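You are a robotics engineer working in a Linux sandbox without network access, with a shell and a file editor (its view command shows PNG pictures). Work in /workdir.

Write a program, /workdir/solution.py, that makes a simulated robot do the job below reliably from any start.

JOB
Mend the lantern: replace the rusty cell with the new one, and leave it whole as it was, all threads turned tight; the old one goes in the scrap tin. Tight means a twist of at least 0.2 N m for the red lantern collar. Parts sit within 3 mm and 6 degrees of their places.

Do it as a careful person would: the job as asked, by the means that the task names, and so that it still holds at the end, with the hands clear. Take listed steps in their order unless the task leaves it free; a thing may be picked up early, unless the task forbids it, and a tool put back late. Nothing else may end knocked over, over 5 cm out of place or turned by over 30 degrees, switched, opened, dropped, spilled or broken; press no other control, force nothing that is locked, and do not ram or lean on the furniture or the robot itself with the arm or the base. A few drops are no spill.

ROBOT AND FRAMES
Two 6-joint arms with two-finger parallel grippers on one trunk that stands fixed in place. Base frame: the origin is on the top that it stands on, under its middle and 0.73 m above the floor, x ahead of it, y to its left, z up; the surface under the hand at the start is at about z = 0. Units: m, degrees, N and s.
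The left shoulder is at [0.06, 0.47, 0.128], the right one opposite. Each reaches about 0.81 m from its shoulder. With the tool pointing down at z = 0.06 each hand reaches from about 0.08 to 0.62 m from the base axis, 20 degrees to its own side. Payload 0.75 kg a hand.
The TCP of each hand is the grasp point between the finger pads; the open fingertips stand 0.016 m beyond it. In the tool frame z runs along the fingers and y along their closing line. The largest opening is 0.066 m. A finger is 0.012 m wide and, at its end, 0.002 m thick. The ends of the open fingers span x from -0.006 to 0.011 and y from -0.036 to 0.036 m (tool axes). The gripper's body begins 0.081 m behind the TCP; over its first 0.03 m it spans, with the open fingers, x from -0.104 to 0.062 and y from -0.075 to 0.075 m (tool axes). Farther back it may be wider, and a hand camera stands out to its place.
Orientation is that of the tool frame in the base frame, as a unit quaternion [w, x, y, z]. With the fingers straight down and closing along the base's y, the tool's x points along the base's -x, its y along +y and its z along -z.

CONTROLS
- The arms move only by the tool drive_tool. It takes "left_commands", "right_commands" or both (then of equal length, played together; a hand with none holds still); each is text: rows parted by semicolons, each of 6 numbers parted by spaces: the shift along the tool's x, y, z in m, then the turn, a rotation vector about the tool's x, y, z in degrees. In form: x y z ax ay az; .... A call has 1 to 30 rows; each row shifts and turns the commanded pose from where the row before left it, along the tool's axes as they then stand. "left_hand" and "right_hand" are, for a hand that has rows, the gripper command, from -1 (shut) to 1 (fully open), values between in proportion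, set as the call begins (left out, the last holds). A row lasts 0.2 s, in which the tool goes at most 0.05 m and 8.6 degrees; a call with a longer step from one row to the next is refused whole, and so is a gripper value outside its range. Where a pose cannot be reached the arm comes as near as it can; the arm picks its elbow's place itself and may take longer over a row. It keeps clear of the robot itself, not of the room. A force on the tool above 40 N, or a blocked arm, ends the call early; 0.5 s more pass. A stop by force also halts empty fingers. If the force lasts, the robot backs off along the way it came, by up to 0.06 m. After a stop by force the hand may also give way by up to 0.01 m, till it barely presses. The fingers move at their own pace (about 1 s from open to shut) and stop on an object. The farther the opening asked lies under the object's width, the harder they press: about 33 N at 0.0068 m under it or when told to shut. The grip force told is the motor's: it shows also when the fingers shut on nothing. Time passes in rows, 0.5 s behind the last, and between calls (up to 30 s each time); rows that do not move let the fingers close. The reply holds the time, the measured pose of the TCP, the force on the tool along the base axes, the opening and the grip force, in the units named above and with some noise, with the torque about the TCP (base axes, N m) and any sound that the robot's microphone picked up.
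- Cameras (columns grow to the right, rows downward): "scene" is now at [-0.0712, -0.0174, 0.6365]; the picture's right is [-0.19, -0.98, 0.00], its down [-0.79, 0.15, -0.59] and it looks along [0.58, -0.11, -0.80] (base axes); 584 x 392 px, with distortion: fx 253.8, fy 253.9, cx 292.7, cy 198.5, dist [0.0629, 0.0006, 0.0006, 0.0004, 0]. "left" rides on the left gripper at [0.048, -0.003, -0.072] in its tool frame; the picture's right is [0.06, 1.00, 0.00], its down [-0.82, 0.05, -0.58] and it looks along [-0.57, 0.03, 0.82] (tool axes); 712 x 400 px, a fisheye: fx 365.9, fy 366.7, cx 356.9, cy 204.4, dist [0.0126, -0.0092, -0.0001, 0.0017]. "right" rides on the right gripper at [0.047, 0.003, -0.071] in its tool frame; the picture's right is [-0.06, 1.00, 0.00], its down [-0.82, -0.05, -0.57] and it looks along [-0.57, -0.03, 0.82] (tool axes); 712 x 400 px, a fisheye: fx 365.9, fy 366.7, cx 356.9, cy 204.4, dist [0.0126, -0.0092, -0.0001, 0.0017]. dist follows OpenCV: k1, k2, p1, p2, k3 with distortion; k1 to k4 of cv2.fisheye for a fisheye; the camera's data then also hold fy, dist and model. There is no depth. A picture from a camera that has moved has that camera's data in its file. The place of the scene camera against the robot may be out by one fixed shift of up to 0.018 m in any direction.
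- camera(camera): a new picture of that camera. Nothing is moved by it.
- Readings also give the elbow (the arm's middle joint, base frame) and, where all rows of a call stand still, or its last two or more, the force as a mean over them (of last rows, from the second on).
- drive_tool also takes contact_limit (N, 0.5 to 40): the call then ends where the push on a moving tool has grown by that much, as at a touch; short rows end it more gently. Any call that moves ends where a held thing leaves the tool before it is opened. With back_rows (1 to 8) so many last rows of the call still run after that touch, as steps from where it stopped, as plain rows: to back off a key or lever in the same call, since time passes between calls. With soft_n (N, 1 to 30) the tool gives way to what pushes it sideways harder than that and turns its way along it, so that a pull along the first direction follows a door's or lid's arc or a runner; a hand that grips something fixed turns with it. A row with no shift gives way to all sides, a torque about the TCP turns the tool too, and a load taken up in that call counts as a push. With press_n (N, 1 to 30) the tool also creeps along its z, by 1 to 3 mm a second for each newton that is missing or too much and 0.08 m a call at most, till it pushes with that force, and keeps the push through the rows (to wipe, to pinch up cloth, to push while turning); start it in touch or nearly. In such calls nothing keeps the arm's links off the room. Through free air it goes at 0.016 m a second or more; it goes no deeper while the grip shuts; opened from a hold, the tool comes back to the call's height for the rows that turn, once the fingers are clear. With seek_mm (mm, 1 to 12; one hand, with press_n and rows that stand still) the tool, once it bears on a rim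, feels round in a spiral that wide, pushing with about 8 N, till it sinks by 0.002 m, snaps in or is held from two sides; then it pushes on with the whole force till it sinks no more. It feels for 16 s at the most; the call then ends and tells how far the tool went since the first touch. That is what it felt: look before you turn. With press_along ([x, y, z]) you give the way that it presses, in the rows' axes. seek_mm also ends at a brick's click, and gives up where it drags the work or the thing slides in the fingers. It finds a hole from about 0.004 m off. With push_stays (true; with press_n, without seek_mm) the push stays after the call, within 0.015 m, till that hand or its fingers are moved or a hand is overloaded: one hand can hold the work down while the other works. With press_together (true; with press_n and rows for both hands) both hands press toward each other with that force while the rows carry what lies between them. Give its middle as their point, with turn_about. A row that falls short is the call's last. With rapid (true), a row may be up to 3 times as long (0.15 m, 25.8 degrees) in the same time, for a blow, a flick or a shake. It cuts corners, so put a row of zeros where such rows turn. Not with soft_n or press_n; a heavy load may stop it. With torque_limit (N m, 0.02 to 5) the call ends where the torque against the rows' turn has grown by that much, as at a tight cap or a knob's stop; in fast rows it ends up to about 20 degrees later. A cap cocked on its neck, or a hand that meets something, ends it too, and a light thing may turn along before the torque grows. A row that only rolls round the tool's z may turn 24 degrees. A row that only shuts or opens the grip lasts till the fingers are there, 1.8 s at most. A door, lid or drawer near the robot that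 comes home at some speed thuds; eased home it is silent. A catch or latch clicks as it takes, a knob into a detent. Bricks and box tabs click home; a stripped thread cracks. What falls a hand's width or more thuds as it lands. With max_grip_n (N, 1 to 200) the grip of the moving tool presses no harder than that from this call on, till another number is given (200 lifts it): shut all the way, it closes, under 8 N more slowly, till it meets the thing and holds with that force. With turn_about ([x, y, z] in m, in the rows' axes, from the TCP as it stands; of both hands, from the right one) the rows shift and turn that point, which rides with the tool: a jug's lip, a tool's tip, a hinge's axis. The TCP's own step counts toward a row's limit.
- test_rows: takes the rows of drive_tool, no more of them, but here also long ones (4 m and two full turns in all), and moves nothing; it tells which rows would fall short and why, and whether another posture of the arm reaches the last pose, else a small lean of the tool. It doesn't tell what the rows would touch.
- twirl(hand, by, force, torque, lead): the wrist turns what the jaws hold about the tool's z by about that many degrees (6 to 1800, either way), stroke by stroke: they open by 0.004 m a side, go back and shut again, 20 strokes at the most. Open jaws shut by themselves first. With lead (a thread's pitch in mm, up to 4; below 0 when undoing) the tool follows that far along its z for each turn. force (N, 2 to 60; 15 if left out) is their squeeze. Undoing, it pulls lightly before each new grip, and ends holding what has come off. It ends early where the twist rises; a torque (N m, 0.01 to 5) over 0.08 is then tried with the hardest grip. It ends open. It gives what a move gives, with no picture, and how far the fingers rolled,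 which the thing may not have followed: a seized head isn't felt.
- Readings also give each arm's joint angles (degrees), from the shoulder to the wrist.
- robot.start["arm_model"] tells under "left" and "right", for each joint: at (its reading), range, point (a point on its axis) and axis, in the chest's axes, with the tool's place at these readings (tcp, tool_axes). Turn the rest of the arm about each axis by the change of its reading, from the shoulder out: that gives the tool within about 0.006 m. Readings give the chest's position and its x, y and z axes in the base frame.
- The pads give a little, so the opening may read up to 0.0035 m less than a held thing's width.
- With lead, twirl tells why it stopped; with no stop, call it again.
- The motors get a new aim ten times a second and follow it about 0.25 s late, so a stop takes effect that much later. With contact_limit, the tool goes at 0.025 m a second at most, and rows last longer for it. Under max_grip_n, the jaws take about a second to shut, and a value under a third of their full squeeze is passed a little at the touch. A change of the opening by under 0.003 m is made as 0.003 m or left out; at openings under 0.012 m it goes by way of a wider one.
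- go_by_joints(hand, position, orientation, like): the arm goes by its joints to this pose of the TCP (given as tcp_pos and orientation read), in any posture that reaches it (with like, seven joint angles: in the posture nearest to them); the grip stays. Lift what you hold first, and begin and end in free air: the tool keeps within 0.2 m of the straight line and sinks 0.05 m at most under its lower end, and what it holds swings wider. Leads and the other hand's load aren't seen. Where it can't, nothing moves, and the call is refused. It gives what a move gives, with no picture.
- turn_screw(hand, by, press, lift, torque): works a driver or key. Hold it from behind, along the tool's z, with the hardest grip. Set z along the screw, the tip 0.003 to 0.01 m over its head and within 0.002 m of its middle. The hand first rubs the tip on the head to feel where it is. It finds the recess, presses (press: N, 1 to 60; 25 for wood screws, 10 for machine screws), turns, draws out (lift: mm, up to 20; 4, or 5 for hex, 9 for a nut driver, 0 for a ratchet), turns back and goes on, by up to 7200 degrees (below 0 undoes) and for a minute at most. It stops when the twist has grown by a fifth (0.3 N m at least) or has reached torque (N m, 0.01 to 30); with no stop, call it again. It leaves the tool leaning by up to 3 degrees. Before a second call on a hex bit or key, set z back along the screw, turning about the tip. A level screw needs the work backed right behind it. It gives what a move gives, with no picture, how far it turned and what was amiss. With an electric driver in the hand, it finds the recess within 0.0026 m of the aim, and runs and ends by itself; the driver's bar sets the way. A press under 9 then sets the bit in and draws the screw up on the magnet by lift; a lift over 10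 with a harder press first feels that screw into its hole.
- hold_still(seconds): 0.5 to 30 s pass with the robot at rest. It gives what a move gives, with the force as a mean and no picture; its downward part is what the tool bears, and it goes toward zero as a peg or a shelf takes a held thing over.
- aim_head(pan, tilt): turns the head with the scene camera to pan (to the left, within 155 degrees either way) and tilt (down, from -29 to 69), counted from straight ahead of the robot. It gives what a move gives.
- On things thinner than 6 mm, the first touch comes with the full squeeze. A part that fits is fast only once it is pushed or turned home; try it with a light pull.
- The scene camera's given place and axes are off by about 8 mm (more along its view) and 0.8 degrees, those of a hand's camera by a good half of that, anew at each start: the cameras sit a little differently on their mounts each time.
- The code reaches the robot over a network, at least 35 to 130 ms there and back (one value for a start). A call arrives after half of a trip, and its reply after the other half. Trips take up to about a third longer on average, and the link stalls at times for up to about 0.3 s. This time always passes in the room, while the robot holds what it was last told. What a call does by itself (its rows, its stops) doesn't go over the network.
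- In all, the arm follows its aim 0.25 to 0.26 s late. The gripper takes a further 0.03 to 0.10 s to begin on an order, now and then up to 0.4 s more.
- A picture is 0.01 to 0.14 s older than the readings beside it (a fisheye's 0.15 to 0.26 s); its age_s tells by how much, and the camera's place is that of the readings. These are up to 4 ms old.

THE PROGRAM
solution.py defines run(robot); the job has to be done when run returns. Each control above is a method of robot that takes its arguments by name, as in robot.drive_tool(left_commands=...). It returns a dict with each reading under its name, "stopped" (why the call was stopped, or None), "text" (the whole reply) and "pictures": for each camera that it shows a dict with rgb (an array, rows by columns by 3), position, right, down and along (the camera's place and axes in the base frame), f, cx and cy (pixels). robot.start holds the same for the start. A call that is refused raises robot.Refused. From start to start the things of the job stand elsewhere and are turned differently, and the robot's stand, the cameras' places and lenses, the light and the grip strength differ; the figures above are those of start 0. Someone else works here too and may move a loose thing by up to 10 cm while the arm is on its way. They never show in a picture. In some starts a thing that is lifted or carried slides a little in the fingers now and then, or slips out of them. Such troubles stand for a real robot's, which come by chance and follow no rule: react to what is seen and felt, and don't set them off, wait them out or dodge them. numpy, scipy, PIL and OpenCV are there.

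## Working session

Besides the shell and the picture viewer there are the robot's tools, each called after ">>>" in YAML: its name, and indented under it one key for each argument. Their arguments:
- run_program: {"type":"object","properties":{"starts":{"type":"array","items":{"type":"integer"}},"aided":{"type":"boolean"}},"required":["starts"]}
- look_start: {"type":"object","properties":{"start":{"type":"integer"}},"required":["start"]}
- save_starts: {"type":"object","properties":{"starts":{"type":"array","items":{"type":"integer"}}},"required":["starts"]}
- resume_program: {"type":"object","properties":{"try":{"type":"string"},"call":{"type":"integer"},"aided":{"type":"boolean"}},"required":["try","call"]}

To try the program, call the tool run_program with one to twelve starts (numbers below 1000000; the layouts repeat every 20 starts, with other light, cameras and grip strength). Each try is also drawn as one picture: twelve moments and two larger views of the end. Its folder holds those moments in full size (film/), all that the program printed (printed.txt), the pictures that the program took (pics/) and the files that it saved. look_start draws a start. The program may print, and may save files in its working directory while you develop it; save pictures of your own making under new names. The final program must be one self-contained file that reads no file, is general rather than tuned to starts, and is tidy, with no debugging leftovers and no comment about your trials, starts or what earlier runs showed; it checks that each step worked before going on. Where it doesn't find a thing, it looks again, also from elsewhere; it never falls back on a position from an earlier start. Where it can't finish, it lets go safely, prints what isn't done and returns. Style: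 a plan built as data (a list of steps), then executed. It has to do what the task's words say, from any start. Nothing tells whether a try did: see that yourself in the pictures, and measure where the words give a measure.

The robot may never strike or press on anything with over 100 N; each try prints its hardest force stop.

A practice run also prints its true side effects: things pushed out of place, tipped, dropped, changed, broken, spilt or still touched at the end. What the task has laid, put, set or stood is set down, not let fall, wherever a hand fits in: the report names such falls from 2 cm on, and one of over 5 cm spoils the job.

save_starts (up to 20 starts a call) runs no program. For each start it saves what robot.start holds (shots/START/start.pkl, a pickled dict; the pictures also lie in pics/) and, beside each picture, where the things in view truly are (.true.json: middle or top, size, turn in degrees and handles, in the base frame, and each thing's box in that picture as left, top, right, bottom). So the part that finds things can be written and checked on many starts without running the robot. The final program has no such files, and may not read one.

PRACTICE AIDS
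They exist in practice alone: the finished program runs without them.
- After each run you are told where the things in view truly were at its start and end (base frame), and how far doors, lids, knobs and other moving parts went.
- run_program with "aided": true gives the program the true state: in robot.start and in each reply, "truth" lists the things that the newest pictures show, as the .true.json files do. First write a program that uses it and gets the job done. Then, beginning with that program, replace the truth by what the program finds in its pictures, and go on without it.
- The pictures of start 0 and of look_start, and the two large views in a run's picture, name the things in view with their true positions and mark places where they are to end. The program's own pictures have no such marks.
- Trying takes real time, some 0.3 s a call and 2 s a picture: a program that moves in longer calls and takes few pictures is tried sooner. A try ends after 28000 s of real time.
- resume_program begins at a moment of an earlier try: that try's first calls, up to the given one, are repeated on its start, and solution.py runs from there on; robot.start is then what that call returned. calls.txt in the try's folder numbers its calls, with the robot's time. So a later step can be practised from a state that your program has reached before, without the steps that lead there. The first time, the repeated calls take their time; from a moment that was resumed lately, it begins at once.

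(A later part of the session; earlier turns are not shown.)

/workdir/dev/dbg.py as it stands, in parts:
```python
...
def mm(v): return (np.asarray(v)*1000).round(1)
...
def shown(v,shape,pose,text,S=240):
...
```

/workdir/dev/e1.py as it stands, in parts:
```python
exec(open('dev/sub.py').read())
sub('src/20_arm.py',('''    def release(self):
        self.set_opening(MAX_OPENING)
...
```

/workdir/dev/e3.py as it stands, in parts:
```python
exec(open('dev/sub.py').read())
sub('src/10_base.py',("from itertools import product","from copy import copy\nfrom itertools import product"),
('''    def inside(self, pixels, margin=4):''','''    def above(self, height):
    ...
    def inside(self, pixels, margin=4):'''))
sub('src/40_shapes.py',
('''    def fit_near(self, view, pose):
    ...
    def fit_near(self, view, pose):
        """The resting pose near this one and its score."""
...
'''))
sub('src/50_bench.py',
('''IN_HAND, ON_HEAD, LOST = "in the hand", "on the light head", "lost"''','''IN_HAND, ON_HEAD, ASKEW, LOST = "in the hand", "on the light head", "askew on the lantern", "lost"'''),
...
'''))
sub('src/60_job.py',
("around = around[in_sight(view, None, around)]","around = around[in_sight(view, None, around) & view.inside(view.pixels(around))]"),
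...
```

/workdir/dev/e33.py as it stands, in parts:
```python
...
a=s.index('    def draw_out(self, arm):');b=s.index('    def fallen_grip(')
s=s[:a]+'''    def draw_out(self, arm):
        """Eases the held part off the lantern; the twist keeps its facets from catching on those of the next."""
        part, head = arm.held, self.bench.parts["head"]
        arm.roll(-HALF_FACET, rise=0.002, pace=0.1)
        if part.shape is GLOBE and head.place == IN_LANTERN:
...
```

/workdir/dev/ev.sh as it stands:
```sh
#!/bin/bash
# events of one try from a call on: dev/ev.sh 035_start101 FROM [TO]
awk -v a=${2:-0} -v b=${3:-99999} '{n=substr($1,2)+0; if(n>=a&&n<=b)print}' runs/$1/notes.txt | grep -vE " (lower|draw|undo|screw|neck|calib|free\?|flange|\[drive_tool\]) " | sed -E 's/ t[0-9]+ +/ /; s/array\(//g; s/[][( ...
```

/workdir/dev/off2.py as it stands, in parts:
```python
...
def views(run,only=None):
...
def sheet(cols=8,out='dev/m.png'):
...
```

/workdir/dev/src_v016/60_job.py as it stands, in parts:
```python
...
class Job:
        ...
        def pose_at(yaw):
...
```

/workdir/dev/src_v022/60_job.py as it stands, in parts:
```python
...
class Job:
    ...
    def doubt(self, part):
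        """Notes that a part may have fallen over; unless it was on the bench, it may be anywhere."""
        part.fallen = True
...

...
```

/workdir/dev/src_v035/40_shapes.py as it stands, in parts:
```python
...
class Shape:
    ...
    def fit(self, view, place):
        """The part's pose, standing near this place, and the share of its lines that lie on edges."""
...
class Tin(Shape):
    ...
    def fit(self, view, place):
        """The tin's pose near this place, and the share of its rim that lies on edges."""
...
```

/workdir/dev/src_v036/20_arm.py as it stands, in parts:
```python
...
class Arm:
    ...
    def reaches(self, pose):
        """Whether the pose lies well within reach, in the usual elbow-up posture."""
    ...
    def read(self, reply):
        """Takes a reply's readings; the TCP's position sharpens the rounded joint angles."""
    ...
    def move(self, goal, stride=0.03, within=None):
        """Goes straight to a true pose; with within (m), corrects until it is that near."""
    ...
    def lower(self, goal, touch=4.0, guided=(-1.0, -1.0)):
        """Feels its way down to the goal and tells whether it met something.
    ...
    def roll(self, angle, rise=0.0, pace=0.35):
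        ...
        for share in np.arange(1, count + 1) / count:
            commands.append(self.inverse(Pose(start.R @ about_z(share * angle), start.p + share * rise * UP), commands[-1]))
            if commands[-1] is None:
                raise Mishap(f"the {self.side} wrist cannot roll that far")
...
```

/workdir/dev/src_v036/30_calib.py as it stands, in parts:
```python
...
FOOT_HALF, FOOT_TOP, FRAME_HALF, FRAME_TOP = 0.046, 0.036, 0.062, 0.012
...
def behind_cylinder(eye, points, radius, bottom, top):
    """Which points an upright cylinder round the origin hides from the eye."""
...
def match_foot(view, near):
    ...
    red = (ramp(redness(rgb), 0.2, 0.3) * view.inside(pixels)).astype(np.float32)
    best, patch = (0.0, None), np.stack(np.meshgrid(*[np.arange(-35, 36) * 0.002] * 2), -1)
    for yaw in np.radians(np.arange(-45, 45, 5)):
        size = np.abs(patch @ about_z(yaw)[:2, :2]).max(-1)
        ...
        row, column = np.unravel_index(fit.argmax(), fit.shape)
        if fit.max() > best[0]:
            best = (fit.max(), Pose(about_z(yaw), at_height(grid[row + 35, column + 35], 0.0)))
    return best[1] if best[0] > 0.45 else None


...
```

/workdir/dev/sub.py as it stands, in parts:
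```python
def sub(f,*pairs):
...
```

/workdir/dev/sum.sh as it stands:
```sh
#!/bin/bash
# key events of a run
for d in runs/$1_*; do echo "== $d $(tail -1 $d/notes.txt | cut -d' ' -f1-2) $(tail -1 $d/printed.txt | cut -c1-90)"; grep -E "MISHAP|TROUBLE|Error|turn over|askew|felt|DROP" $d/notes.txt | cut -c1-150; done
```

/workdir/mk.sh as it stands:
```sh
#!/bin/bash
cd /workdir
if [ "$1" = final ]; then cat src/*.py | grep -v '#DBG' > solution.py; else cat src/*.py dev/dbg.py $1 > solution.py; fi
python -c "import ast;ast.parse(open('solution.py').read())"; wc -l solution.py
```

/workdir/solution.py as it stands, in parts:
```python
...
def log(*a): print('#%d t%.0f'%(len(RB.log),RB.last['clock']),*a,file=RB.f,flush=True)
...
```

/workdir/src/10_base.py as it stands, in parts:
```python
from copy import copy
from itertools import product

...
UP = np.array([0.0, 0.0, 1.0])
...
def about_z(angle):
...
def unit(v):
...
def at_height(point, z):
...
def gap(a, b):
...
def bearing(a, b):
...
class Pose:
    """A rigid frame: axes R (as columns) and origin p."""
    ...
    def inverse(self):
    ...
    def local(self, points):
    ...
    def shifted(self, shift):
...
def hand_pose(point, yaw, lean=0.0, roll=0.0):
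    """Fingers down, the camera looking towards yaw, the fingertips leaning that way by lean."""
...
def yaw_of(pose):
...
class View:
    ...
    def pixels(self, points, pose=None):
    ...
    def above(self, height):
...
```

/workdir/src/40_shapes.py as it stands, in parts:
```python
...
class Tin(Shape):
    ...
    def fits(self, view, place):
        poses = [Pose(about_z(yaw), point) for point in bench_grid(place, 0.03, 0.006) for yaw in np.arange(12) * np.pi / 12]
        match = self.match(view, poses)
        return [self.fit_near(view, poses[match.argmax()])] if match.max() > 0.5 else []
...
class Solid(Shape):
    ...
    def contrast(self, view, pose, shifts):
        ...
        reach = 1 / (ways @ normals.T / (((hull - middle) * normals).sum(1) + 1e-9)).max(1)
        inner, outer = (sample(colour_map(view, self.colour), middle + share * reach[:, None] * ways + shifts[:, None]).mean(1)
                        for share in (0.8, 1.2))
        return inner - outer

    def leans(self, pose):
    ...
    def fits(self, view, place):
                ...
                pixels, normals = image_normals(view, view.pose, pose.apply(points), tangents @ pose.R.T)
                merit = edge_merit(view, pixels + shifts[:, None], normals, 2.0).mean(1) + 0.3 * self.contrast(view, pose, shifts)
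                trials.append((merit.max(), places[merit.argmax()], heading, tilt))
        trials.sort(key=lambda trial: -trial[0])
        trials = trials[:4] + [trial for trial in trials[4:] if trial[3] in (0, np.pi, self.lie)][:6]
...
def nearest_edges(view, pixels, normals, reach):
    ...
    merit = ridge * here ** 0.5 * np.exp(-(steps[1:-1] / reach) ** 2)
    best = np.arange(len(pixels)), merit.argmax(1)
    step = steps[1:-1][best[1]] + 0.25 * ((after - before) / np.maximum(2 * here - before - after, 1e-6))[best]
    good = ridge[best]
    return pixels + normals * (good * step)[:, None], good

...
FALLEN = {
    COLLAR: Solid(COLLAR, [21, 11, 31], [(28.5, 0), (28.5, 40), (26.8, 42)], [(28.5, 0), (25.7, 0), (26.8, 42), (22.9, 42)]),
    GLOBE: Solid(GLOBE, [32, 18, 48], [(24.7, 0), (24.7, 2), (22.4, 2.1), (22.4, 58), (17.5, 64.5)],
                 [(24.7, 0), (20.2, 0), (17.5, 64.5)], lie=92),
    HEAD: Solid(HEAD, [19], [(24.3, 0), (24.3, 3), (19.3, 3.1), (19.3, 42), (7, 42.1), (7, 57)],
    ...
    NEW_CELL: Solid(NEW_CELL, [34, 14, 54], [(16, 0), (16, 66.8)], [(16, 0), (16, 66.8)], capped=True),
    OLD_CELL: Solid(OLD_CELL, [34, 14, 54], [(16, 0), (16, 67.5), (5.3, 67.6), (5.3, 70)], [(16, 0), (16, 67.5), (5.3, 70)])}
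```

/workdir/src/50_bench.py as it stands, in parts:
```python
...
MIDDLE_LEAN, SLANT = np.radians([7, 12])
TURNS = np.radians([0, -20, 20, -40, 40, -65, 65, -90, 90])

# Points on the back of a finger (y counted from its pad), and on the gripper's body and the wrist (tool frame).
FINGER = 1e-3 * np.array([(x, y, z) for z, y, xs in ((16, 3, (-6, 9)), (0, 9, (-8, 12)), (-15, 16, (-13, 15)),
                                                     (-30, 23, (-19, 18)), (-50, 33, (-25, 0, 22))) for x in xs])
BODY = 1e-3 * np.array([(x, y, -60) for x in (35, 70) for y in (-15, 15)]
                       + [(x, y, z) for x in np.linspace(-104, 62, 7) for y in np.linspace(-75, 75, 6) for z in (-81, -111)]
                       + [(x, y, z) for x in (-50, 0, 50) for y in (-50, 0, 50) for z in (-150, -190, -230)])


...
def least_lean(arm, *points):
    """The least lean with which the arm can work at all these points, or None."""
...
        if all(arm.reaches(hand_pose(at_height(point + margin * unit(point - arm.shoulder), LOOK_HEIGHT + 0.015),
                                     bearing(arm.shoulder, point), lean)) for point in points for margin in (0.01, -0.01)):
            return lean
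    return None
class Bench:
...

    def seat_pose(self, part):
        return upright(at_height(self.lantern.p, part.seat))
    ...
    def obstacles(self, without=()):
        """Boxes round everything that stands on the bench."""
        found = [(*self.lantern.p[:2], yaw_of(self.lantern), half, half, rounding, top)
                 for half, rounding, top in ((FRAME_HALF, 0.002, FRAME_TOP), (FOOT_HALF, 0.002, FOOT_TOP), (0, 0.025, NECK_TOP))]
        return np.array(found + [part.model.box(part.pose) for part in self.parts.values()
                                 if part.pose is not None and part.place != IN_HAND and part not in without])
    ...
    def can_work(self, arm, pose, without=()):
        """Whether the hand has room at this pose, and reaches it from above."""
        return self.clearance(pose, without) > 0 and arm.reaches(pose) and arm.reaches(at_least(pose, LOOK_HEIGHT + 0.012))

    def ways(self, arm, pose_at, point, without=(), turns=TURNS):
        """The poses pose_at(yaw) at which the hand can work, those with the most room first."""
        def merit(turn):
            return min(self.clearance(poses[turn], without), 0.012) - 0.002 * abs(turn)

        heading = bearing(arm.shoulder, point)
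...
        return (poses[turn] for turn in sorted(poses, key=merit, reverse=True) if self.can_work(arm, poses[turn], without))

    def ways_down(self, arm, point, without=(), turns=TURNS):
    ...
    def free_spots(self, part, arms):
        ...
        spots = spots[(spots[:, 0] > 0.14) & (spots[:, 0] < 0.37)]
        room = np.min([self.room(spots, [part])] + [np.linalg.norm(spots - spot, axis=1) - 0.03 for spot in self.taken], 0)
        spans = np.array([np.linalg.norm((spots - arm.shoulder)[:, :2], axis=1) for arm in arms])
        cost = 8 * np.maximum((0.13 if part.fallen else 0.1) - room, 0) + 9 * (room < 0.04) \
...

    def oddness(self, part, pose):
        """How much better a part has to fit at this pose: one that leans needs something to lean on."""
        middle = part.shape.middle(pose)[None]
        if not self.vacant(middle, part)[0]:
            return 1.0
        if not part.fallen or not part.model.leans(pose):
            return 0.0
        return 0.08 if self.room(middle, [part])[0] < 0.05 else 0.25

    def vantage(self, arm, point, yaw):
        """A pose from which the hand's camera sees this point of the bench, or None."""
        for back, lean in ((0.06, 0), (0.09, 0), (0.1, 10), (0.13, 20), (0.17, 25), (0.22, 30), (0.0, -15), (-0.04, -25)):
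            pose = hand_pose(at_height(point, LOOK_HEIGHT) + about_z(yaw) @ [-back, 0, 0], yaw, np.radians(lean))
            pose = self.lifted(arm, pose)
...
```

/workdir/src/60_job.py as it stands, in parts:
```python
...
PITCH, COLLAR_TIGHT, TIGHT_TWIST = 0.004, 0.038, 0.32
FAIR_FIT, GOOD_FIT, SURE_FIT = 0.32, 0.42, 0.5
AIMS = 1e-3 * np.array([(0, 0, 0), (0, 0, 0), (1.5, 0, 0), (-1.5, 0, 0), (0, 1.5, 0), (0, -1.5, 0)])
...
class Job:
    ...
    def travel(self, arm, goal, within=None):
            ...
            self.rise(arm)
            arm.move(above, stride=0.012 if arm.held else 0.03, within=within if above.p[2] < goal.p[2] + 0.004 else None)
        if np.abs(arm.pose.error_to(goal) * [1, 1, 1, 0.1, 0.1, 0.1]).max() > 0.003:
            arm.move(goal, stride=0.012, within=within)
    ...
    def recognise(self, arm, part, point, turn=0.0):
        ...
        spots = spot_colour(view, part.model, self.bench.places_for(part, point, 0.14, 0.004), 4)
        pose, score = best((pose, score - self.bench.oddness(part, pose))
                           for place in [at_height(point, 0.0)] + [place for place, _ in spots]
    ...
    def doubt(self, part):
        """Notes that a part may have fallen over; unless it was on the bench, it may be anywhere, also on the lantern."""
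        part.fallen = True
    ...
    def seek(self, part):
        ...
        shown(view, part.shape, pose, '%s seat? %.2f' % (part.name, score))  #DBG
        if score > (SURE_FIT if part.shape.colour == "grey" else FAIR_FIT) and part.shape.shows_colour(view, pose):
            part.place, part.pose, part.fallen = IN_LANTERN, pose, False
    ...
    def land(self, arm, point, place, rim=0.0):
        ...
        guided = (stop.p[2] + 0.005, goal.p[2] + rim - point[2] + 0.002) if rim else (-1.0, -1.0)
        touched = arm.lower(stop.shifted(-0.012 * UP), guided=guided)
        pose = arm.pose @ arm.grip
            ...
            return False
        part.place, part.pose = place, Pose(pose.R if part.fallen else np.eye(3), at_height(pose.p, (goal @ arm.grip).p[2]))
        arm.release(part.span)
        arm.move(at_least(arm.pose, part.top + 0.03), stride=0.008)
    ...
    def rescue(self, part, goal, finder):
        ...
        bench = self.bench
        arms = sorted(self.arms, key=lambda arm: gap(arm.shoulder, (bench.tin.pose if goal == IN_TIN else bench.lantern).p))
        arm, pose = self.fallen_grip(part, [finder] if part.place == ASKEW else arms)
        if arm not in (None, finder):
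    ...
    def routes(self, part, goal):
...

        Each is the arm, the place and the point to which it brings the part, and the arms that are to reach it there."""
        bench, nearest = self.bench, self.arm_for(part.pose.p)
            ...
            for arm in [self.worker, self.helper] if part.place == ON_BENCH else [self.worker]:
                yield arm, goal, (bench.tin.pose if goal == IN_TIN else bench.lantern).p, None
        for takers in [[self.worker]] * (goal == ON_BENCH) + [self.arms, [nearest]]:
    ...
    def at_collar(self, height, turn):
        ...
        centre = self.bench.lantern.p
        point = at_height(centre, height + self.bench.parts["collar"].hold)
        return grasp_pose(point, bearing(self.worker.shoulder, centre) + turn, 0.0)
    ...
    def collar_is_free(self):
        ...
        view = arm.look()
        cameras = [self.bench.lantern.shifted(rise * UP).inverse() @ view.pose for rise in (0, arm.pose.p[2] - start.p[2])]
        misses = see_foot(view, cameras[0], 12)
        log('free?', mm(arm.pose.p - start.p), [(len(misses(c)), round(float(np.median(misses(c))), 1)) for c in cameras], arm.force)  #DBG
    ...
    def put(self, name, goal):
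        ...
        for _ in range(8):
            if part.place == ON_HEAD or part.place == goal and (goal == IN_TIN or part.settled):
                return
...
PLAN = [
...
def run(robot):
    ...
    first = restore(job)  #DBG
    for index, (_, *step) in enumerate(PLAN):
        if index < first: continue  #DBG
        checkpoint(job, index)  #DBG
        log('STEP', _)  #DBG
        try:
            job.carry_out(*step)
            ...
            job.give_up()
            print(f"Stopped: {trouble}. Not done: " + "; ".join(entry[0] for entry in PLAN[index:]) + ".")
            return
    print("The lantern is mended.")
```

```bash
cd /workdir; ./mk.sh; dev/sum.sh 038 | grep -v "dev slip" | cut -c1-110; echo; dev/ev.sh 038_start127 165 | grep -v "recognise globe" | cut -c1-110; echo; dev/ev.sh 038_start128 470 660 | cut -c1-110
```

```text
2165 solution.py
== runs/038_start123 #997 t1323 The lantern is mended.
#197 t249 DROP globe [-2.1  2.4 99.5] 0.5
#448 t546 DROP new cell [-134.3 -164.    69.9] 1.6
#487 t603 turn over new cell left 0.0 [162.7  90.   90.  162.7   7. ]
#537 t689 turn over new cell left 0.002 [ 9.3 90.  12.   9.3 32. ]
#672 t883 DROP head [-138.1  -81.9   58.4] 5.0
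#751 t993 felt 0.0368
== runs/038_start124 #916 t1166 The lantern is mended.
#367 t450 DROP rusty cell [ 0.   1.5 61.3] 2.5
#540 t670 DROP new cell [ -97.4 -119.7   42.2] 7.7
== runs/038_start125 #1099 t1463 The lantern is mended.
#454 t560 DROP new cell [  55.8 -137.5   59.1] 5.7
#490 t613 turn over new cell left 0.0 [-101.    90.    90.  -101.    18.3]
#537 t687 turn over new cell left 0.002 [26.7 90.  12.  26.7 32. ]
#708 t919 DROP globe [-122.5 -159.6   60.6] 5.9
#737 t966 turn over globe left 0.0 [-149.6   91.9   92.  -149.6    7. ]
#791 t1048 turn over globe left 0.002 [-14.9  92.   12.  165.1  47. ]
== runs/038_start126 #863 t1104 The lantern is mended.
#193 t256 DROP collar [  0.4  -0.2 108.6] 0.1
== runs/038_start127 #460 t723 Stopped: the globe is not to be found. Not done: take the globe off; take the l
#263 t332 DROP globe [ -2.6  -0.7 104.9] 0.2
#392 t589 turn over globe right 0.002 [-123.7   92.    12.  -123.7   33. ]
#460 t723 TROUBLE the globe is not to be found
== runs/038_start128 #984 t1368 The lantern is mended.
#478 t631 DROP new cell [-82.1 -46.5  49.5] 0.5
#511 t683 turn over new cell left 0.0 [73.6 90.  90.  73.6 27. ]
#559 t764 turn over new cell left 0.002 [10.7 90.  12.  10.7 32. ]
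#595 t827 MISHAP the new cell did not come to rest on the bench
== runs/038_start129 #955 t1249 The lantern is mended.
#432 t529 DROP rusty cell [ -55.2 -181.5   31.9] 1.4
#482 t606 turn over rusty cell right 0.0 [ 85.8 132.6  90.   85.8  14.3]
#489 t625 turn over rusty cell right 0.0 [-93.9  48.8  12.  -93.9  11.4]
#633 t825 DROP head [-174.     3.    29.8] 5.6
#707 t927 felt 0.0368
== runs/038_start130 #847 t1066 The lantern is mended.
#319 t388 DROP rusty cell [-2.5 -5.6 69. ] 4.4
#497 t603 DROP head [-126.5    0.8   59.8] 3.9
#574 t708 felt 0.0368
#660 t824 DROP collar [ 15.6 163.6  78. ] 4.8

#166 closed collar 0.0566 22 280 61 81
#192 TRUE collar 281 59 159 y82 t0
#192 in hand collar w 0.0571 at 280 61 137 change 0 -0 0 tilt 143 1 0.94
#192 landing 250 240 0 -50
#196 TRUE collar 252 238 163 y86 t0
#196 in hand collar w 0.0571 at 249 240 142 change -0 -0 0 tilt 127 0 0.97
#196 bare? 65 0
#200 TRUE collar 252 237 38 y86 t1
#200 in hand collar w 0.0571 at 250 240 17 change -0 0 0 tilt -128 0 0.97
#209 put collar True -0 -0 0 0 tilt 150 0
#213 TRUE collar 251 236 21 y86 t0
#213 refine collar 250 239 0 0 -0 0 0.75
#213 STEP take the globe off
#213 transfer globe left lean 0 on the bench 310 360 0
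#218 refine globe 280 62 59 -0 -0 0 0.66
#231 closed globe 0.0442 21 280 62 103
#239 TRUE head 279 61 103 y-78 t0 | refl 279 61 108 y-78 t0 | globe 279 61 110 y-78 t0
#254 TRUE head 280 59 85 y-78 t0 | refl 280 59 90 y-77 t0 | globe 280 61 110 y-78 t2
#263 DROP globe -2 -0 104 0
#265 MISHAP dev slip
#271 TRUE globe 281 60 92 y-68 t0
#271 recognise collar 250, 239, 0, 0, 0 0.98
#275 recognise new cell 357, -34, 0, 0, 0 0.93
#279 recognise tin 266, -195, 0, 0, 0 0.75
#284 in seat? globe -0 -0 59 0.49
#392 turn over globe right 0.002 -123 92 12 -123 33 
#460 TROUBLE the globe is not to be found

#476 closed new cell 0.031 22 253 -31 52
#478 DROP new cell -82 -46 49 0
#480 MISHAP dev slip
#485 TRUE new 147 45 16 y-17 t90 | globe 105 74 33 y-97 t0
#485 recognise collar 250, 179, 0, 0, 0 0.99
#488 recognise globe 111, 77, 0, 0, 0 0.83
#492 recognise head 310, 299, 0, 0, 0 0.72
#495 in seat? new cell -5 7 8 0.32
#502 recognise new cell 143, 16, 16, 73, 90 0.67
#505 recognise new cell 143, 14, 16, 73, 90 0.67
#508 recognise new cell 143, 16, 16, 73, 90 0.70
#511 recognise new cell 143, 17, 16, 73, 90 0.72
#511 turn over new cell left 0 73 90 90 73 27 
#528 closed new cell 0.031 22 147 27 25
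#531 TRUE new 146 47 97 y-13 t90
#531 in hand new cell w 0.031 at 143 18 96 change 0 -0 0 tilt 73 89 0.62
#531 landing 150 -60 0 9
#537 TRUE new 142 -64 110 y-82 t90
#537 in hand new cell w 0.031 at 117 -66 108 change -0 0 1 tilt 9 90 0.54
#537 bare? 87 0
#540 TRUE new 142 -63 36 y-80 t90
#540 in hand new cell w 0.031 at 117 -64 34 change 0 0 0 tilt 9 89 0.55
#548 put new cell True 0 -0 -1 0 tilt 9 89
#556 TRUE new 140 -56 16 y-80 t90
#556 recognise new cell 114, -58, 16, 10, 90 0.74
#559 recognise new cell 115, -59, 16, 10, 90 0.72
#559 turn over new cell left 0.002 10 90 12 10 32 
#577 closed new cell 0.031 22 152 -52 24
#580 TRUE new 139 -55 90 y-80 t90
#580 in hand new cell w 0.031 at 112 -57 88 change 0 0 3 tilt 10 90 0.65
#580 landing 150 -60 0 -145
#585 TRUE new 144 -63 131 y179 t12
#585 in hand new cell w 0.031 at 155 -56 95 change -0 0 1 tilt -144 11 0.65
#585 bare? 0 0
#588 TRUE new 144 -62 57 y179 t12
#588 in hand new cell w 0.031 at 160 -53 10 change 11 -0 4 tilt -146 12 0.60
#595 put new cell False -0 -0 -11 0 tilt -146 12 
#595 MISHAP the new cell did not come to rest on the bench
#596 landing 350 160 0 -67
#601 TRUE new 346 152 143 y-102 t12
#601 in hand new cell w 0.031 at 347 166 100 change -4 -0 -3 tilt -66 12 0.70
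#601 bare? 0 0
#604 TRUE new 346 151 65 y-103 t12
#604 in hand new cell w 0.031 at 348 163 28 change -5 0 -2 tilt -66 11 0.67
#615 put new cell True 1 -1 -2 0 tilt -66 11
#621 TRUE new 345 159 35 y-102 t0
#621 recognise collar 250, 179, 0, 0, 0 0.97
#624 recognise globe 111, 77, 0, 0, 0 0.76
#627 recognise head 310, 299, 0, 0, 0 0.68
#630 recognise new cell 348, 166, -0, 0, 0 0.51
#633 recognise new cell 348, 166, 0, 0, 0 0.92
#633 transfer new cell left lean 0 in the lantern 336 15 0 
#638 refine new cell 348 166 0 0 -0 0 0.78
#652 closed new cell 0.031 22 348 166 52
#655 TRUE new 344 160 118 y-101 t1
#655 in hand new cell w 0.031 at 348 167 81 change 0 0 1 tilt -50 1 0.76
#660 TRUE new 331 9 111 y-114 t1
#660 in hand new cell w 0.031 at 337 15 74 change -0 0 0 tilt 124 0 0.68
```

```bash
cd /workdir; grep -hE "in seat\? (globe|head|refl)" runs/*/notes.txt | awk '{print $5,$NF}' | sort | awk '{a[$1]=a[$1]" "$2} END{for(k in a)print k,a[k]}'; for p in globe head; do grep -hE "refine $p .* (59|56)\. *\] " runs/03[4-8]*/notes.txt | awk '{print $NF}' | sort | awk -v p=$p '{a[NR]=$1} END{print p,"seated refine n",NR,"min",a[1],a[2],a[3],a[4],"p10",a[int(NR/10)],"med",a[int(NR/2)]}'; done; grep -E "recognise globe" runs/038_start127/notes.txt | sed -E 's/array//g; s/ +/ /g' | awk '$NF>0.38' | cut -c1-120; grep -c "recognise globe" runs/038_start127/notes.txt
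```

```text
globe  0.21 0.21 0.21 0.23 0.24 0.24 0.24 0.25 0.26 0.27 0.27 0.49 0.61 0.71
head  0.22 0.23 0.23 0.23 0.24 0.24 0.24 0.25 0.25 0.26 0.28 0.28 0.29 0.29 0.48 0.50 0.53 0.54 0.54 0.55 0.55 0.57 0.60 0.86
globe seated refine n 69 min 0.47 0.49 0.53 0.53 p10 0.56 med 0.67
head seated refine n 65 min 0.42 0.42 0.49 0.52 p10 0.54 med 0.69
#329 t456 recognise globe (([248.8, 9.1, 24.8]), ([-131.5, 92. ])) 0.49
#335 t469 recognise globe (([315. , 50. , 24.8]), ([-7., 92.])) 0.39
#389 t582 recognise globe (([241.9, -1.5, 24.8]), ([-123.7, 92. ])) 0.54
#431 t667 recognise globe (([234.1, 177.6, 24.8]), ([-138.6, 91.9])) 0.39
38
```

```bash
cd /workdir; cat > dev/e4.py <<'E'
exec(open('dev/sub.py').read())
sub('src/10_base.py',("from copy import copy\n",'''"""Mends the lantern: swaps its rusty cell for the new one and screws it together again.

The arm nearer to the lantern calibrates itself and its camera on the lantern's frame. It then takes the
stack apart onto free spots of the bench and rebuilds it, finding each part by fitting its outline to a picture
and feeling it down into its place. The other arm helps where something is out of reach. PLAN, at the end of
the file, lists the steps; a step that fails is tried again once all parts have been found anew.
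"""
from copy import copy
'''))
sub('src/20_arm.py',
('''            commands.append(self.inverse(Pose(start.R @ about_z(share * angle), start.p + share * rise * UP), commands[-1]))
''','''            pose = Pose(start.R @ about_z(share * angle), start.p + share * rise * UP)
            commands.append(self.inverse(pose, commands[-1]))
'''))
sub('src/40_shapes.py',
('''        poses = [Pose(about_z(yaw), point) for point in bench_grid(place, 0.03, 0.006) for yaw in np.arange(12) * np.pi / 12]
''','''        yaws = np.radians(np.arange(0, 180, 15))
        poses = [Pose(about_z(yaw), point) for point in bench_grid(place, 0.03, 0.006) for yaw in yaws]
'''),
('''        inner, outer = (sample(colour_map(view, self.colour), middle + share * reach[:, None] * ways + shifts[:, None]).mean(1)
                        for share in (0.8, 1.2))
''','''        inner, outer = (sample(colour_map(view, self.colour), middle + size * reach[:, None] * ways + shifts[:, None])
                        for size in (0.8, 1.2))
'''),
("        return inner - outer\n","        return (inner - outer).mean(1)\n"),
('''                merit = edge_merit(view, pixels + shifts[:, None], normals, 2.0).mean(1) + 0.3 * self.contrast(view, pose, shifts)
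''','''                merit = edge_merit(view, pixels + shifts[:, None], normals, 2.0).mean(1)
                merit += 0.3 * self.contrast(view, pose, shifts)
'''),
('''    COLLAR: Solid(COLLAR, [21, 11, 31], [(28.5, 0), (28.5, 40), (26.8, 42)], [(28.5, 0), (25.7, 0), (26.8, 42), (22.9, 42)]),
''','''    COLLAR: Solid(COLLAR, [21, 11, 31], [(28.5, 0), (28.5, 40), (26.8, 42)],
                  [(28.5, 0), (25.7, 0), (26.8, 42), (22.9, 42)]),
'''),
('''(5.3, 67.6), (5.3, 70)], [(16, 0), (16, 67.5), (5.3, 70)])}''','''(5.3, 67.6), (5.3, 70)],
                    [(16, 0), (16, 67.5), (5.3, 70)])}'''),
('''    best = np.arange(len(pixels)), merit.argmax(1)
    step = steps[1:-1][best[1]] + 0.25 * ((after - before) / np.maximum(2 * here - before - after, 1e-6))[best]
    good = ridge[best]
''','''    peak = np.arange(len(pixels)), merit.argmax(1)
    step = steps[1:-1][peak[1]] + 0.25 * ((after - before) / np.maximum(2 * here - before - after, 1e-6))[peak]
    good = ridge[peak]
'''))
sub('src/30_calib.py',
('''    best, patch = (0.0, None), np.stack(np.meshgrid(*[np.arange(-35, 36) * 0.002] * 2), -1)
''','''    fits, patch = [], np.stack(np.meshgrid(*[np.arange(-35, 36) * 0.002] * 2), -1)
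'''),
('''        if fit.max() > best[0]:
            best = (fit.max(), Pose(about_z(yaw), at_height(grid[row + 35, column + 35], 0.0)))
    return best[1] if best[0] > 0.45 else None
''','''        fits.append((Pose(about_z(yaw), at_height(grid[row + 35, column + 35], 0.0)), fit.max()))
    pose, score = best(fits)
    return pose if score > 0.45 else None
'''))
sub('src/50_bench.py',
('''                       + [(x, y, z) for x in np.linspace(-104, 62, 7) for y in np.linspace(-75, 75, 6) for z in (-81, -111)]
                       + [(x, y, z) for x in (-50, 0, 50) for y in (-50, 0, 50) for z in (-150, -190, -230)])
''','''                       + list(product(np.linspace(-104, 62, 7), np.linspace(-75, 75, 6), (-81, -111)))
                       + list(product((-50, 0, 50), (-50, 0, 50), (-150, -190, -230))))
'''),
("[(x, y, -60) for x in (35, 70) for y in (-15, 15)]","list(product((35, 70), (-15, 15), [-60]))"),
('''    for lean in np.radians([0, 10, 20, -15, -30]):
        if all(arm.reaches(hand_pose(at_height(point + margin * unit(point - arm.shoulder), LOOK_HEIGHT + 0.015),
                                     bearing(arm.shoulder, point), lean)) for point in points for margin in (0.01, -0.01)):
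''','''    points = [at_height(point + margin * unit(point - arm.shoulder), LOOK_HEIGHT + 0.015)
              for point in points for margin in (0.01, -0.01)]
    for lean in np.radians([0, 10, 20, -15, -30]):
        if all(arm.reaches(hand_pose(point, bearing(arm.shoulder, point), lean)) for point in points):
'''),
('''        found = [(*self.lantern.p[:2], yaw_of(self.lantern), half, half, rounding, top)
                 for half, rounding, top in ((FRAME_HALF, 0.002, FRAME_TOP), (FOOT_HALF, 0.002, FOOT_TOP), (0, 0.025, NECK_TOP))]
''','''        tiers = (FRAME_HALF, 0.002, FRAME_TOP), (FOOT_HALF, 0.002, FOOT_TOP), (0, 0.025, NECK_TOP)
        found = [(*self.lantern.p[:2], yaw_of(self.lantern), half, half, rounding, top) for half, rounding, top in tiers]
'''),
('''        return self.clearance(pose, without) > 0 and arm.reaches(pose) and arm.reaches(at_least(pose, LOOK_HEIGHT + 0.012))
''','''        above = at_least(pose, LOOK_HEIGHT + 0.012)
        return self.clearance(pose, without) > 0 and arm.reaches(pose) and arm.reaches(above)
'''),
('''        def merit(turn):
            return min(self.clearance(poses[turn], without), 0.012) - 0.002 * abs(turn)

        heading = bearing(arm.shoulder, point)
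        poses = {turn: pose_at(heading + turn) for turn in turns}
        return (poses[turn] for turn in sorted(poses, key=merit, reverse=True) if self.can_work(arm, poses[turn], without))
''','''        poses = [(pose_at(bearing(arm.shoulder, point) + turn), turn) for turn in turns]
        poses.sort(key=lambda entry: 0.002 * abs(entry[1]) - min(self.clearance(entry[0], without), 0.012))
        return (pose for pose, _ in poses if self.can_work(arm, pose, without))
'''),
('''        room = np.min([self.room(spots, [part])] + [np.linalg.norm(spots - spot, axis=1) - 0.03 for spot in self.taken], 0)
''','''        room = self.room(spots, [part])
        for spot in self.taken:
            room = np.minimum(room, np.linalg.norm(spots - spot, axis=1) - 0.03)
'''),
('''    def oddness(self, part, pose):
        """How much better a part has to fit at this pose: one that leans needs something to lean on."""
        middle = part.shape.middle(pose)[None]
        if not self.vacant(middle, part)[0]:
            return 1.0
        if not part.fallen or not part.model.leans(pose):
            return 0.0
        return 0.08 if self.room(middle, [part])[0] < 0.05 else 0.25
''','''    def oddness(self, view, part, pose):
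        """How much better a part has to fit at this pose: it has to be in sight, and to lean on something if at all."""
        middle, stack = part.shape.middle(pose)[None], max([NECK_TOP] + [other.top for other in self.at(IN_LANTERN)])
        hidden = behind_cylinder(self.lantern.local(view.pose.p), self.lantern.local(middle), 0.02, 0.0, stack)[0]
        if not self.vacant(middle, part)[0] or (part.fallen and hidden):
            return 1.0
        if part.fallen and part.model.leans(pose):
            return 0.08 if self.room(middle, [part])[0] < 0.05 else 0.25
        return 0.0
'''),
('''        for back, lean in ((0.06, 0), (0.09, 0), (0.1, 10), (0.13, 20), (0.17, 25), (0.22, 30), (0.0, -15), (-0.04, -25)):
''','''        for back, lean in VANTAGES:
'''),
('''TURNS = np.radians([0, -20, 20, -40, 40, -65, 65, -90, 90])
''','''TURNS = np.radians([0, -20, 20, -40, 40, -65, 65, -90, 90])

# Places from which to look at a point of the bench: the hand's distance from it in m, and its lean in degrees.
VANTAGES = [(0.06, 0), (0.09, 0), (0.1, 10), (0.13, 20), (0.17, 25), (0.22, 30), (0.0, -15), (-0.04, -25)]
'''))
sub('src/60_job.py',
("self.bench.oddness(part, pose)","self.bench.oddness(view, part, pose)"),
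("FAIR_FIT, GOOD_FIT, SURE_FIT = 0.32,","FAIR_FIT, GOOD_FIT, SURE_FIT = 0.33,"),
("SURE_FIT if part.shape.colour == \"grey\" else FAIR_FIT","SURE_FIT if part.shape is REFLECTOR else FAIR_FIT"),
("touched = arm.lower(stop.shifted(-0.012 * UP), guided=guided)","touched = arm.lower(stop.shifted(-0.02 * UP), guided=guided)"),
('''            arm.move(above, stride=0.012 if arm.held else 0.03, within=within if above.p[2] < goal.p[2] + 0.004 else None)
''','''            last = above.p[2] < goal.p[2] + 0.004
            arm.move(above, stride=0.012 if arm.held else 0.03, within=within if last else None)
'''),
('''"""Notes that a part may have fallen over; unless it was on the bench, it may be anywhere, also on the lantern."""''','''"""Notes that a part may have fallen over; unless it was on the bench, it may be anywhere."""'''),
('''        part.place, part.pose = place, Pose(pose.R if part.fallen else np.eye(3), at_height(pose.p, (goal @ arm.grip).p[2]))
''','''        part.pose = Pose(pose.R if part.fallen else np.eye(3), at_height(pose.p, (goal @ arm.grip).p[2]))
        part.place = place
'''),
('''        arms = sorted(self.arms, key=lambda arm: gap(arm.shoulder, (bench.tin.pose if goal == IN_TIN else bench.lantern).p))
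''','''        arms = sorted(self.arms, key=lambda arm: gap(arm.shoulder, bench.position(goal)))
'''),
("yield arm, goal, (bench.tin.pose if goal == IN_TIN else bench.lantern).p, None","yield arm, goal, bench.position(goal), None"),
('''        Each is the arm, the place and the point to which it brings the part, and the arms that are to reach it there."""''','''        Each is the arm, the place and point to which it brings the part, and the arms that are to reach it there."""'''),
('''        point = at_height(centre, height + self.bench.parts["collar"].hold)''','''        point = at_height(centre, height + self.bench.parts["collar"].hold)'''),
('''        cameras = [self.bench.lantern.shifted(rise * UP).inverse() @ view.pose for rise in (0, arm.pose.p[2] - start.p[2])]
''','''        rises = 0.0, arm.pose.p[2] - start.p[2]
        cameras = [self.bench.lantern.shifted(rise * UP).inverse() @ view.pose for rise in rises]
'''),
("if part.place == ON_HEAD or part.place == goal and (goal == IN_TIN or part.settled):","if part.place == ON_HEAD or (part.place == goal and (goal == IN_TIN or part.settled)):"),
('''    for index, (_, *step) in enumerate(PLAN):''','''    for index, (title, *step) in enumerate(PLAN):'''),
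("        log('STEP', _)  #DBG\n","        log('STEP', title)  #DBG\n"),
('''            print(f"Stopped: {trouble}. Not done: " + "; ".join(entry[0] for entry in PLAN[index:]) + ".")
            return
''','''            print(f"Stopped: {trouble}. Not done: " + "; ".join(entry[0] for entry in PLAN[index:]) + ".")
            return
        print(f"Done: {title}.")
'''),
)
sub('src/50_bench.py',('''    def seat_pose(self, part):''','''    def position(self, place):
        """Where the tin stands, or else the lantern."""
        return (self.tin.pose if place == IN_TIN else self.lantern).p

    def seat_pose(self, part):'''))
E
python dev/e4.py && ./mk.sh final; awk 'length>120{print FNR": "length}' solution.py; python - <<'E'
import ast,collections,re
src=open('/workdir/solution.py').read();t=ast.parse(src)
defs=[n.name for n in ast.walk(t) if isinstance(n,(ast.FunctionDef,ast.ClassDef))]+[x.id for n in t.body if isinstance(n,ast.Assign) for tt in n.targets for x in ast.walk(tt) if isinstance(x,ast.Name)]
attrs={n.attr for n in ast.walk(t) if isinstance(n,ast.Attribute) and isinstance(n.ctx,ast.Store)}
loads={n.attr for n in ast.walk(t) if isinstance(n,ast.Attribute) and isinstance(n.ctx,ast.Load)}|{n.id for n in ast.walk(t) if isinstance(n,ast.Name) and isinstance(n.ctx,ast.Load)}
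print('unused',[d for d in set(defs)|attrs if d not in loads and not d.startswith('__')])
import builtins
stores={n.id for n in ast.walk(t) if isinstance(n,ast.Name) and isinstance(n.ctx,ast.Store)}|set(defs)|{a.arg for n in ast.walk(t) if isinstance(n,ast.arguments) for a in n.args+[x for x in (n.vararg,n.kwarg) if x]}|{(a.asname or a.name) for n in ast.walk(t) if isinstance(n,(ast.Import,ast.ImportFrom)) for a in n.names}|{n.name for n in ast.walk(t) if isinstance(n,ast.ExceptHandler)}
print('undefined',{n.id for n in ast.walk(t) if isinstance(n,ast.Name) and n.id not in stores and not hasattr(builtins,n.id)})
for f in ast.walk(t):
    if isinstance(f,ast.FunctionDef):
        st={n.id for n in ast.walk(f) if isinstance(n,ast.Name) and isinstance(n.ctx,ast.Store)}|{a.arg for a in f.args.args};ld={n.id for n in ast.walk(f) if isinstance(n,ast.Name) and isinstance(n.ctx,ast.Load)}
        u=st-ld-{'_','self'}
        if u: print(f.name,u)
E
```

```text
2065 solution.py
1244: 121
1716: 122
unused ['run', 'blueness']
undefined set()
misses {'frame'}
```

```bash
cd /workdir; python - <<'E'
import glob,re,numpy as np
n=0
for d in sorted(glob.glob('runs/02[0-9]_*')+glob.glob('runs/03[4-8]_*')):
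    try: L=open(d+'/notes.txt').read().split('\n')
    except: continue
    n+=1;last={};step='';touched=False
    for l in L:
        if ' STEP ' in l: step=l.split('STEP')[1][:30]
        if 'closed new' in l or 'DROP' in l: touched=True
        if 'TRUE' in l:
            for it in l.split('TRUE')[1].split('|'):
                w=it.split();p=np.array(list(map(float,w[1:4])))
                if w[0] in last and w[0] in('tin','new') and np.linalg.norm(p-last[w[0]])>15 and (w[0]=='tin' or not touched): print(d[5:],l.split()[0],step,w[0],p-last[w[0]])
                last[w[0]]=p
        if 'not where' in l: print(d[5:],l[:80],step)
print(n)
E
cat > dev/v1.py <<'E'
exec(open('dev/off2.py').read())
import re
S=[]
for d in sorted(glob.glob('runs/03[678]_*')):
    L=open(d+'/notes.txt').read();run=d[5:]
    m=re.findall(r'#(\d+) t\d+ tin \[(.*?)\].*\n(?:.*\n)*?#(\d+) t\d+ in tin\?',L)
    if not m: continue
    i0,p,i1=int(m[0][0]),np.array(m[0][1].split(),float)/1e3,int(m[0][2])
    V={v.i:v for v in views(run,{i0,i1})}
    pose,s0=best(TIN.fits(V[i0],p));
    if pose is None: print(run,'none');continue
    q,s1=TIN.fit_near(V[i1],pose);S.append(s1);print(run,'%.2f %.2f'%(s0,s1),mm(q.p-pose.p),'match %.2f'%TIN.match(V[i1],[pose])[0],'moved %.2f'%max(TIN.match(V[i1],[pose.shifted(about_z(a)@[.06,0,0])])[0] for a in range(6)));shown(V[i1],TIN,q,'%.2f'%s1,160)
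sheet(9)
E
python dev/v1.py
```

```text
025_start62 #554 t721 MISHAP the head is not where it was  put the light head back
027_start83 #459 t586 MISHAP the globe is not where it was  put the globe back
034_start106 #563 t739 MISHAP the globe is not where it was  put the globe back
035_start112 #659 t929 MISHAP the globe is not where it was  put the globe back
037_start120 #781 t1089 MISHAP the globe is not where it was  put the globe back
81
036_start101 0.75 0.57 [0.7 1.  0. ] match 0.81 moved 0.33
036_start102 0.75 0.54 [1.  0.4 0. ] match 0.81 moved 0.32
036_start114 0.75 0.58 [-1.  -2.6  0. ] match 0.83 moved 0.23
036_start81 0.75 0.56 [0.7 0.3 0. ] match 0.82 moved 0.34
036_start94 0.75 0.57 [-1.6 -2.6  0. ] match 0.82 moved 0.24
036_start97 0.75 0.23 [ 1.  -0.6  0. ] match 0.42 moved 0.27
037_start115 0.74 0.49 [-0.9  0.6  0. ] match 0.73 moved 0.28
037_start118 0.66 0.65 [0.9 0.2 0. ] match 0.89 moved 0.51
037_start120 0.75 0.58 [0.4 0.9 0. ] match 0.83 moved 0.36
037_start121 0.75 0.58 [0.1 0.8 0. ] match 0.81 moved 0.34
038_start123 0.53 0.52 [ 2.2 -0.7  0. ] match 0.79 moved 0.20
038_start124 0.75 0.56 [ 1.2 -2.1  0. ] match 0.83 moved 0.36
038_start125 0.75 0.57 [0.1 0.5 0. ] match 0.81 moved 0.27
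038_start126 0.73 0.48 [0.7 0.1 0. ] match 0.73 moved 0.32
038_start128 0.75 0.57 [-0.   0.4  0. ] match 0.82 moved 0.36
038_start129 0.75 0.51 [ 3.5 -2.8  0. ] match 0.75 moved 0.39
038_start130 0.75 0.54 [ 0.4 -1.1  0. ] match 0.79 moved 0.22
```

```bash
cd /workdir; cat > dev/v1.py <<'E'
exec(open('dev/off2.py').read())
import re
for run in ('036_start97','036_start101','038_start126','038_start130'):
    L=open('runs/'+run+'/notes.txt').read()
    m=re.findall(r'#(\d+) t\d+ tin \[(.*?)\].*\n(?:.*\n)*?#(\d+) t\d+ in tin\?',L)
    i0,p,i1=int(m[0][0]),np.array(m[0][1].split(),float)/1e3,int(m[0][2])
    for v in views(run,set(range(i1,i1+120))):
        if v.inside(v.pixels(p),60) and v.held is None:
            pose,s=best(TIN.fits(v,p));print(run,v.i,'%.2f'%s,pose and mm(pose.p-p),mm(gap(v.pose.p,p)));shown(v,TIN,pose,'%.2f'%s,200)
sheet(7)
E
python dev/v1.py
```

```text
036_start97 434 0.57 [ 1.7 -2.6  0. ] 45.9
036_start97 439 0.43 [0.6 0.3 0. ] 213.4
036_start97 444 0.67 [-0.8  2.1  0. ] 174.5
036_start97 462 0.00 None 505.0
036_start97 470 0.42 [0.5 0.3 0. ] 323.3
036_start97 473 0.41 [-2.3  5.5  0. ] 357.8
036_start97 481 0.40 [-0.1  0.4  0. ] 211.0
036_start97 484 0.42 [0.3 0.3 0. ] 216.6
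036_start97 486 0.41 [0.2 0.6 0. ] 216.9
036_start97 490 0.63 [-0.7  2.1  0. ] 176.2
036_start97 536 0.39 [-1.5  1.8  0. ] 315.7
036_start97 541 0.41 [0.3 0.8 0. ] 323.9
036_start97 545 0.35 [-9.9  3.6  0. ] 268.4
036_start101 472 0.57 [0.6 1.1 0. ] 48.4
036_start101 478 0.75 [0.5 6.4 0. ] 245.7
036_start101 482 0.00 [0. 6. 0.] 217.2
036_start101 528 0.00 None 360.9
036_start101 576 0.00 None 339.7
036_start101 580 0.45 [-2.8  1.9  0. ] 277.6
036_start101 585 0.46 [0.  1.8 0. ] 216.1
038_start126 505 0.47 [2.1 3.2 0. ] 226.8
038_start126 510 0.43 [ 1.2 -0.6  0. ] 167.7
038_start126 556 0.00 [-24.  -6.   0.] 229.2
038_start130 412 0.55 [ 0.4 -1.1  0. ] 44.3
038_start130 476 0.44 [0.5 2.1 0. ] 256.5
038_start130 481 0.39 [ 1.6 -2.4  0. ] 197.9
038_start130 512 0.00 [-12. -12.   0.] 253.1
038_start130 520 0.43 [1.6 2.1 0. ] 248.2
038_start130 523 0.41 [ 1.7 -2.4  0. ] 256.1
038_start130 527 0.40 [ 1.4 -2.3  0. ] 195.8
```

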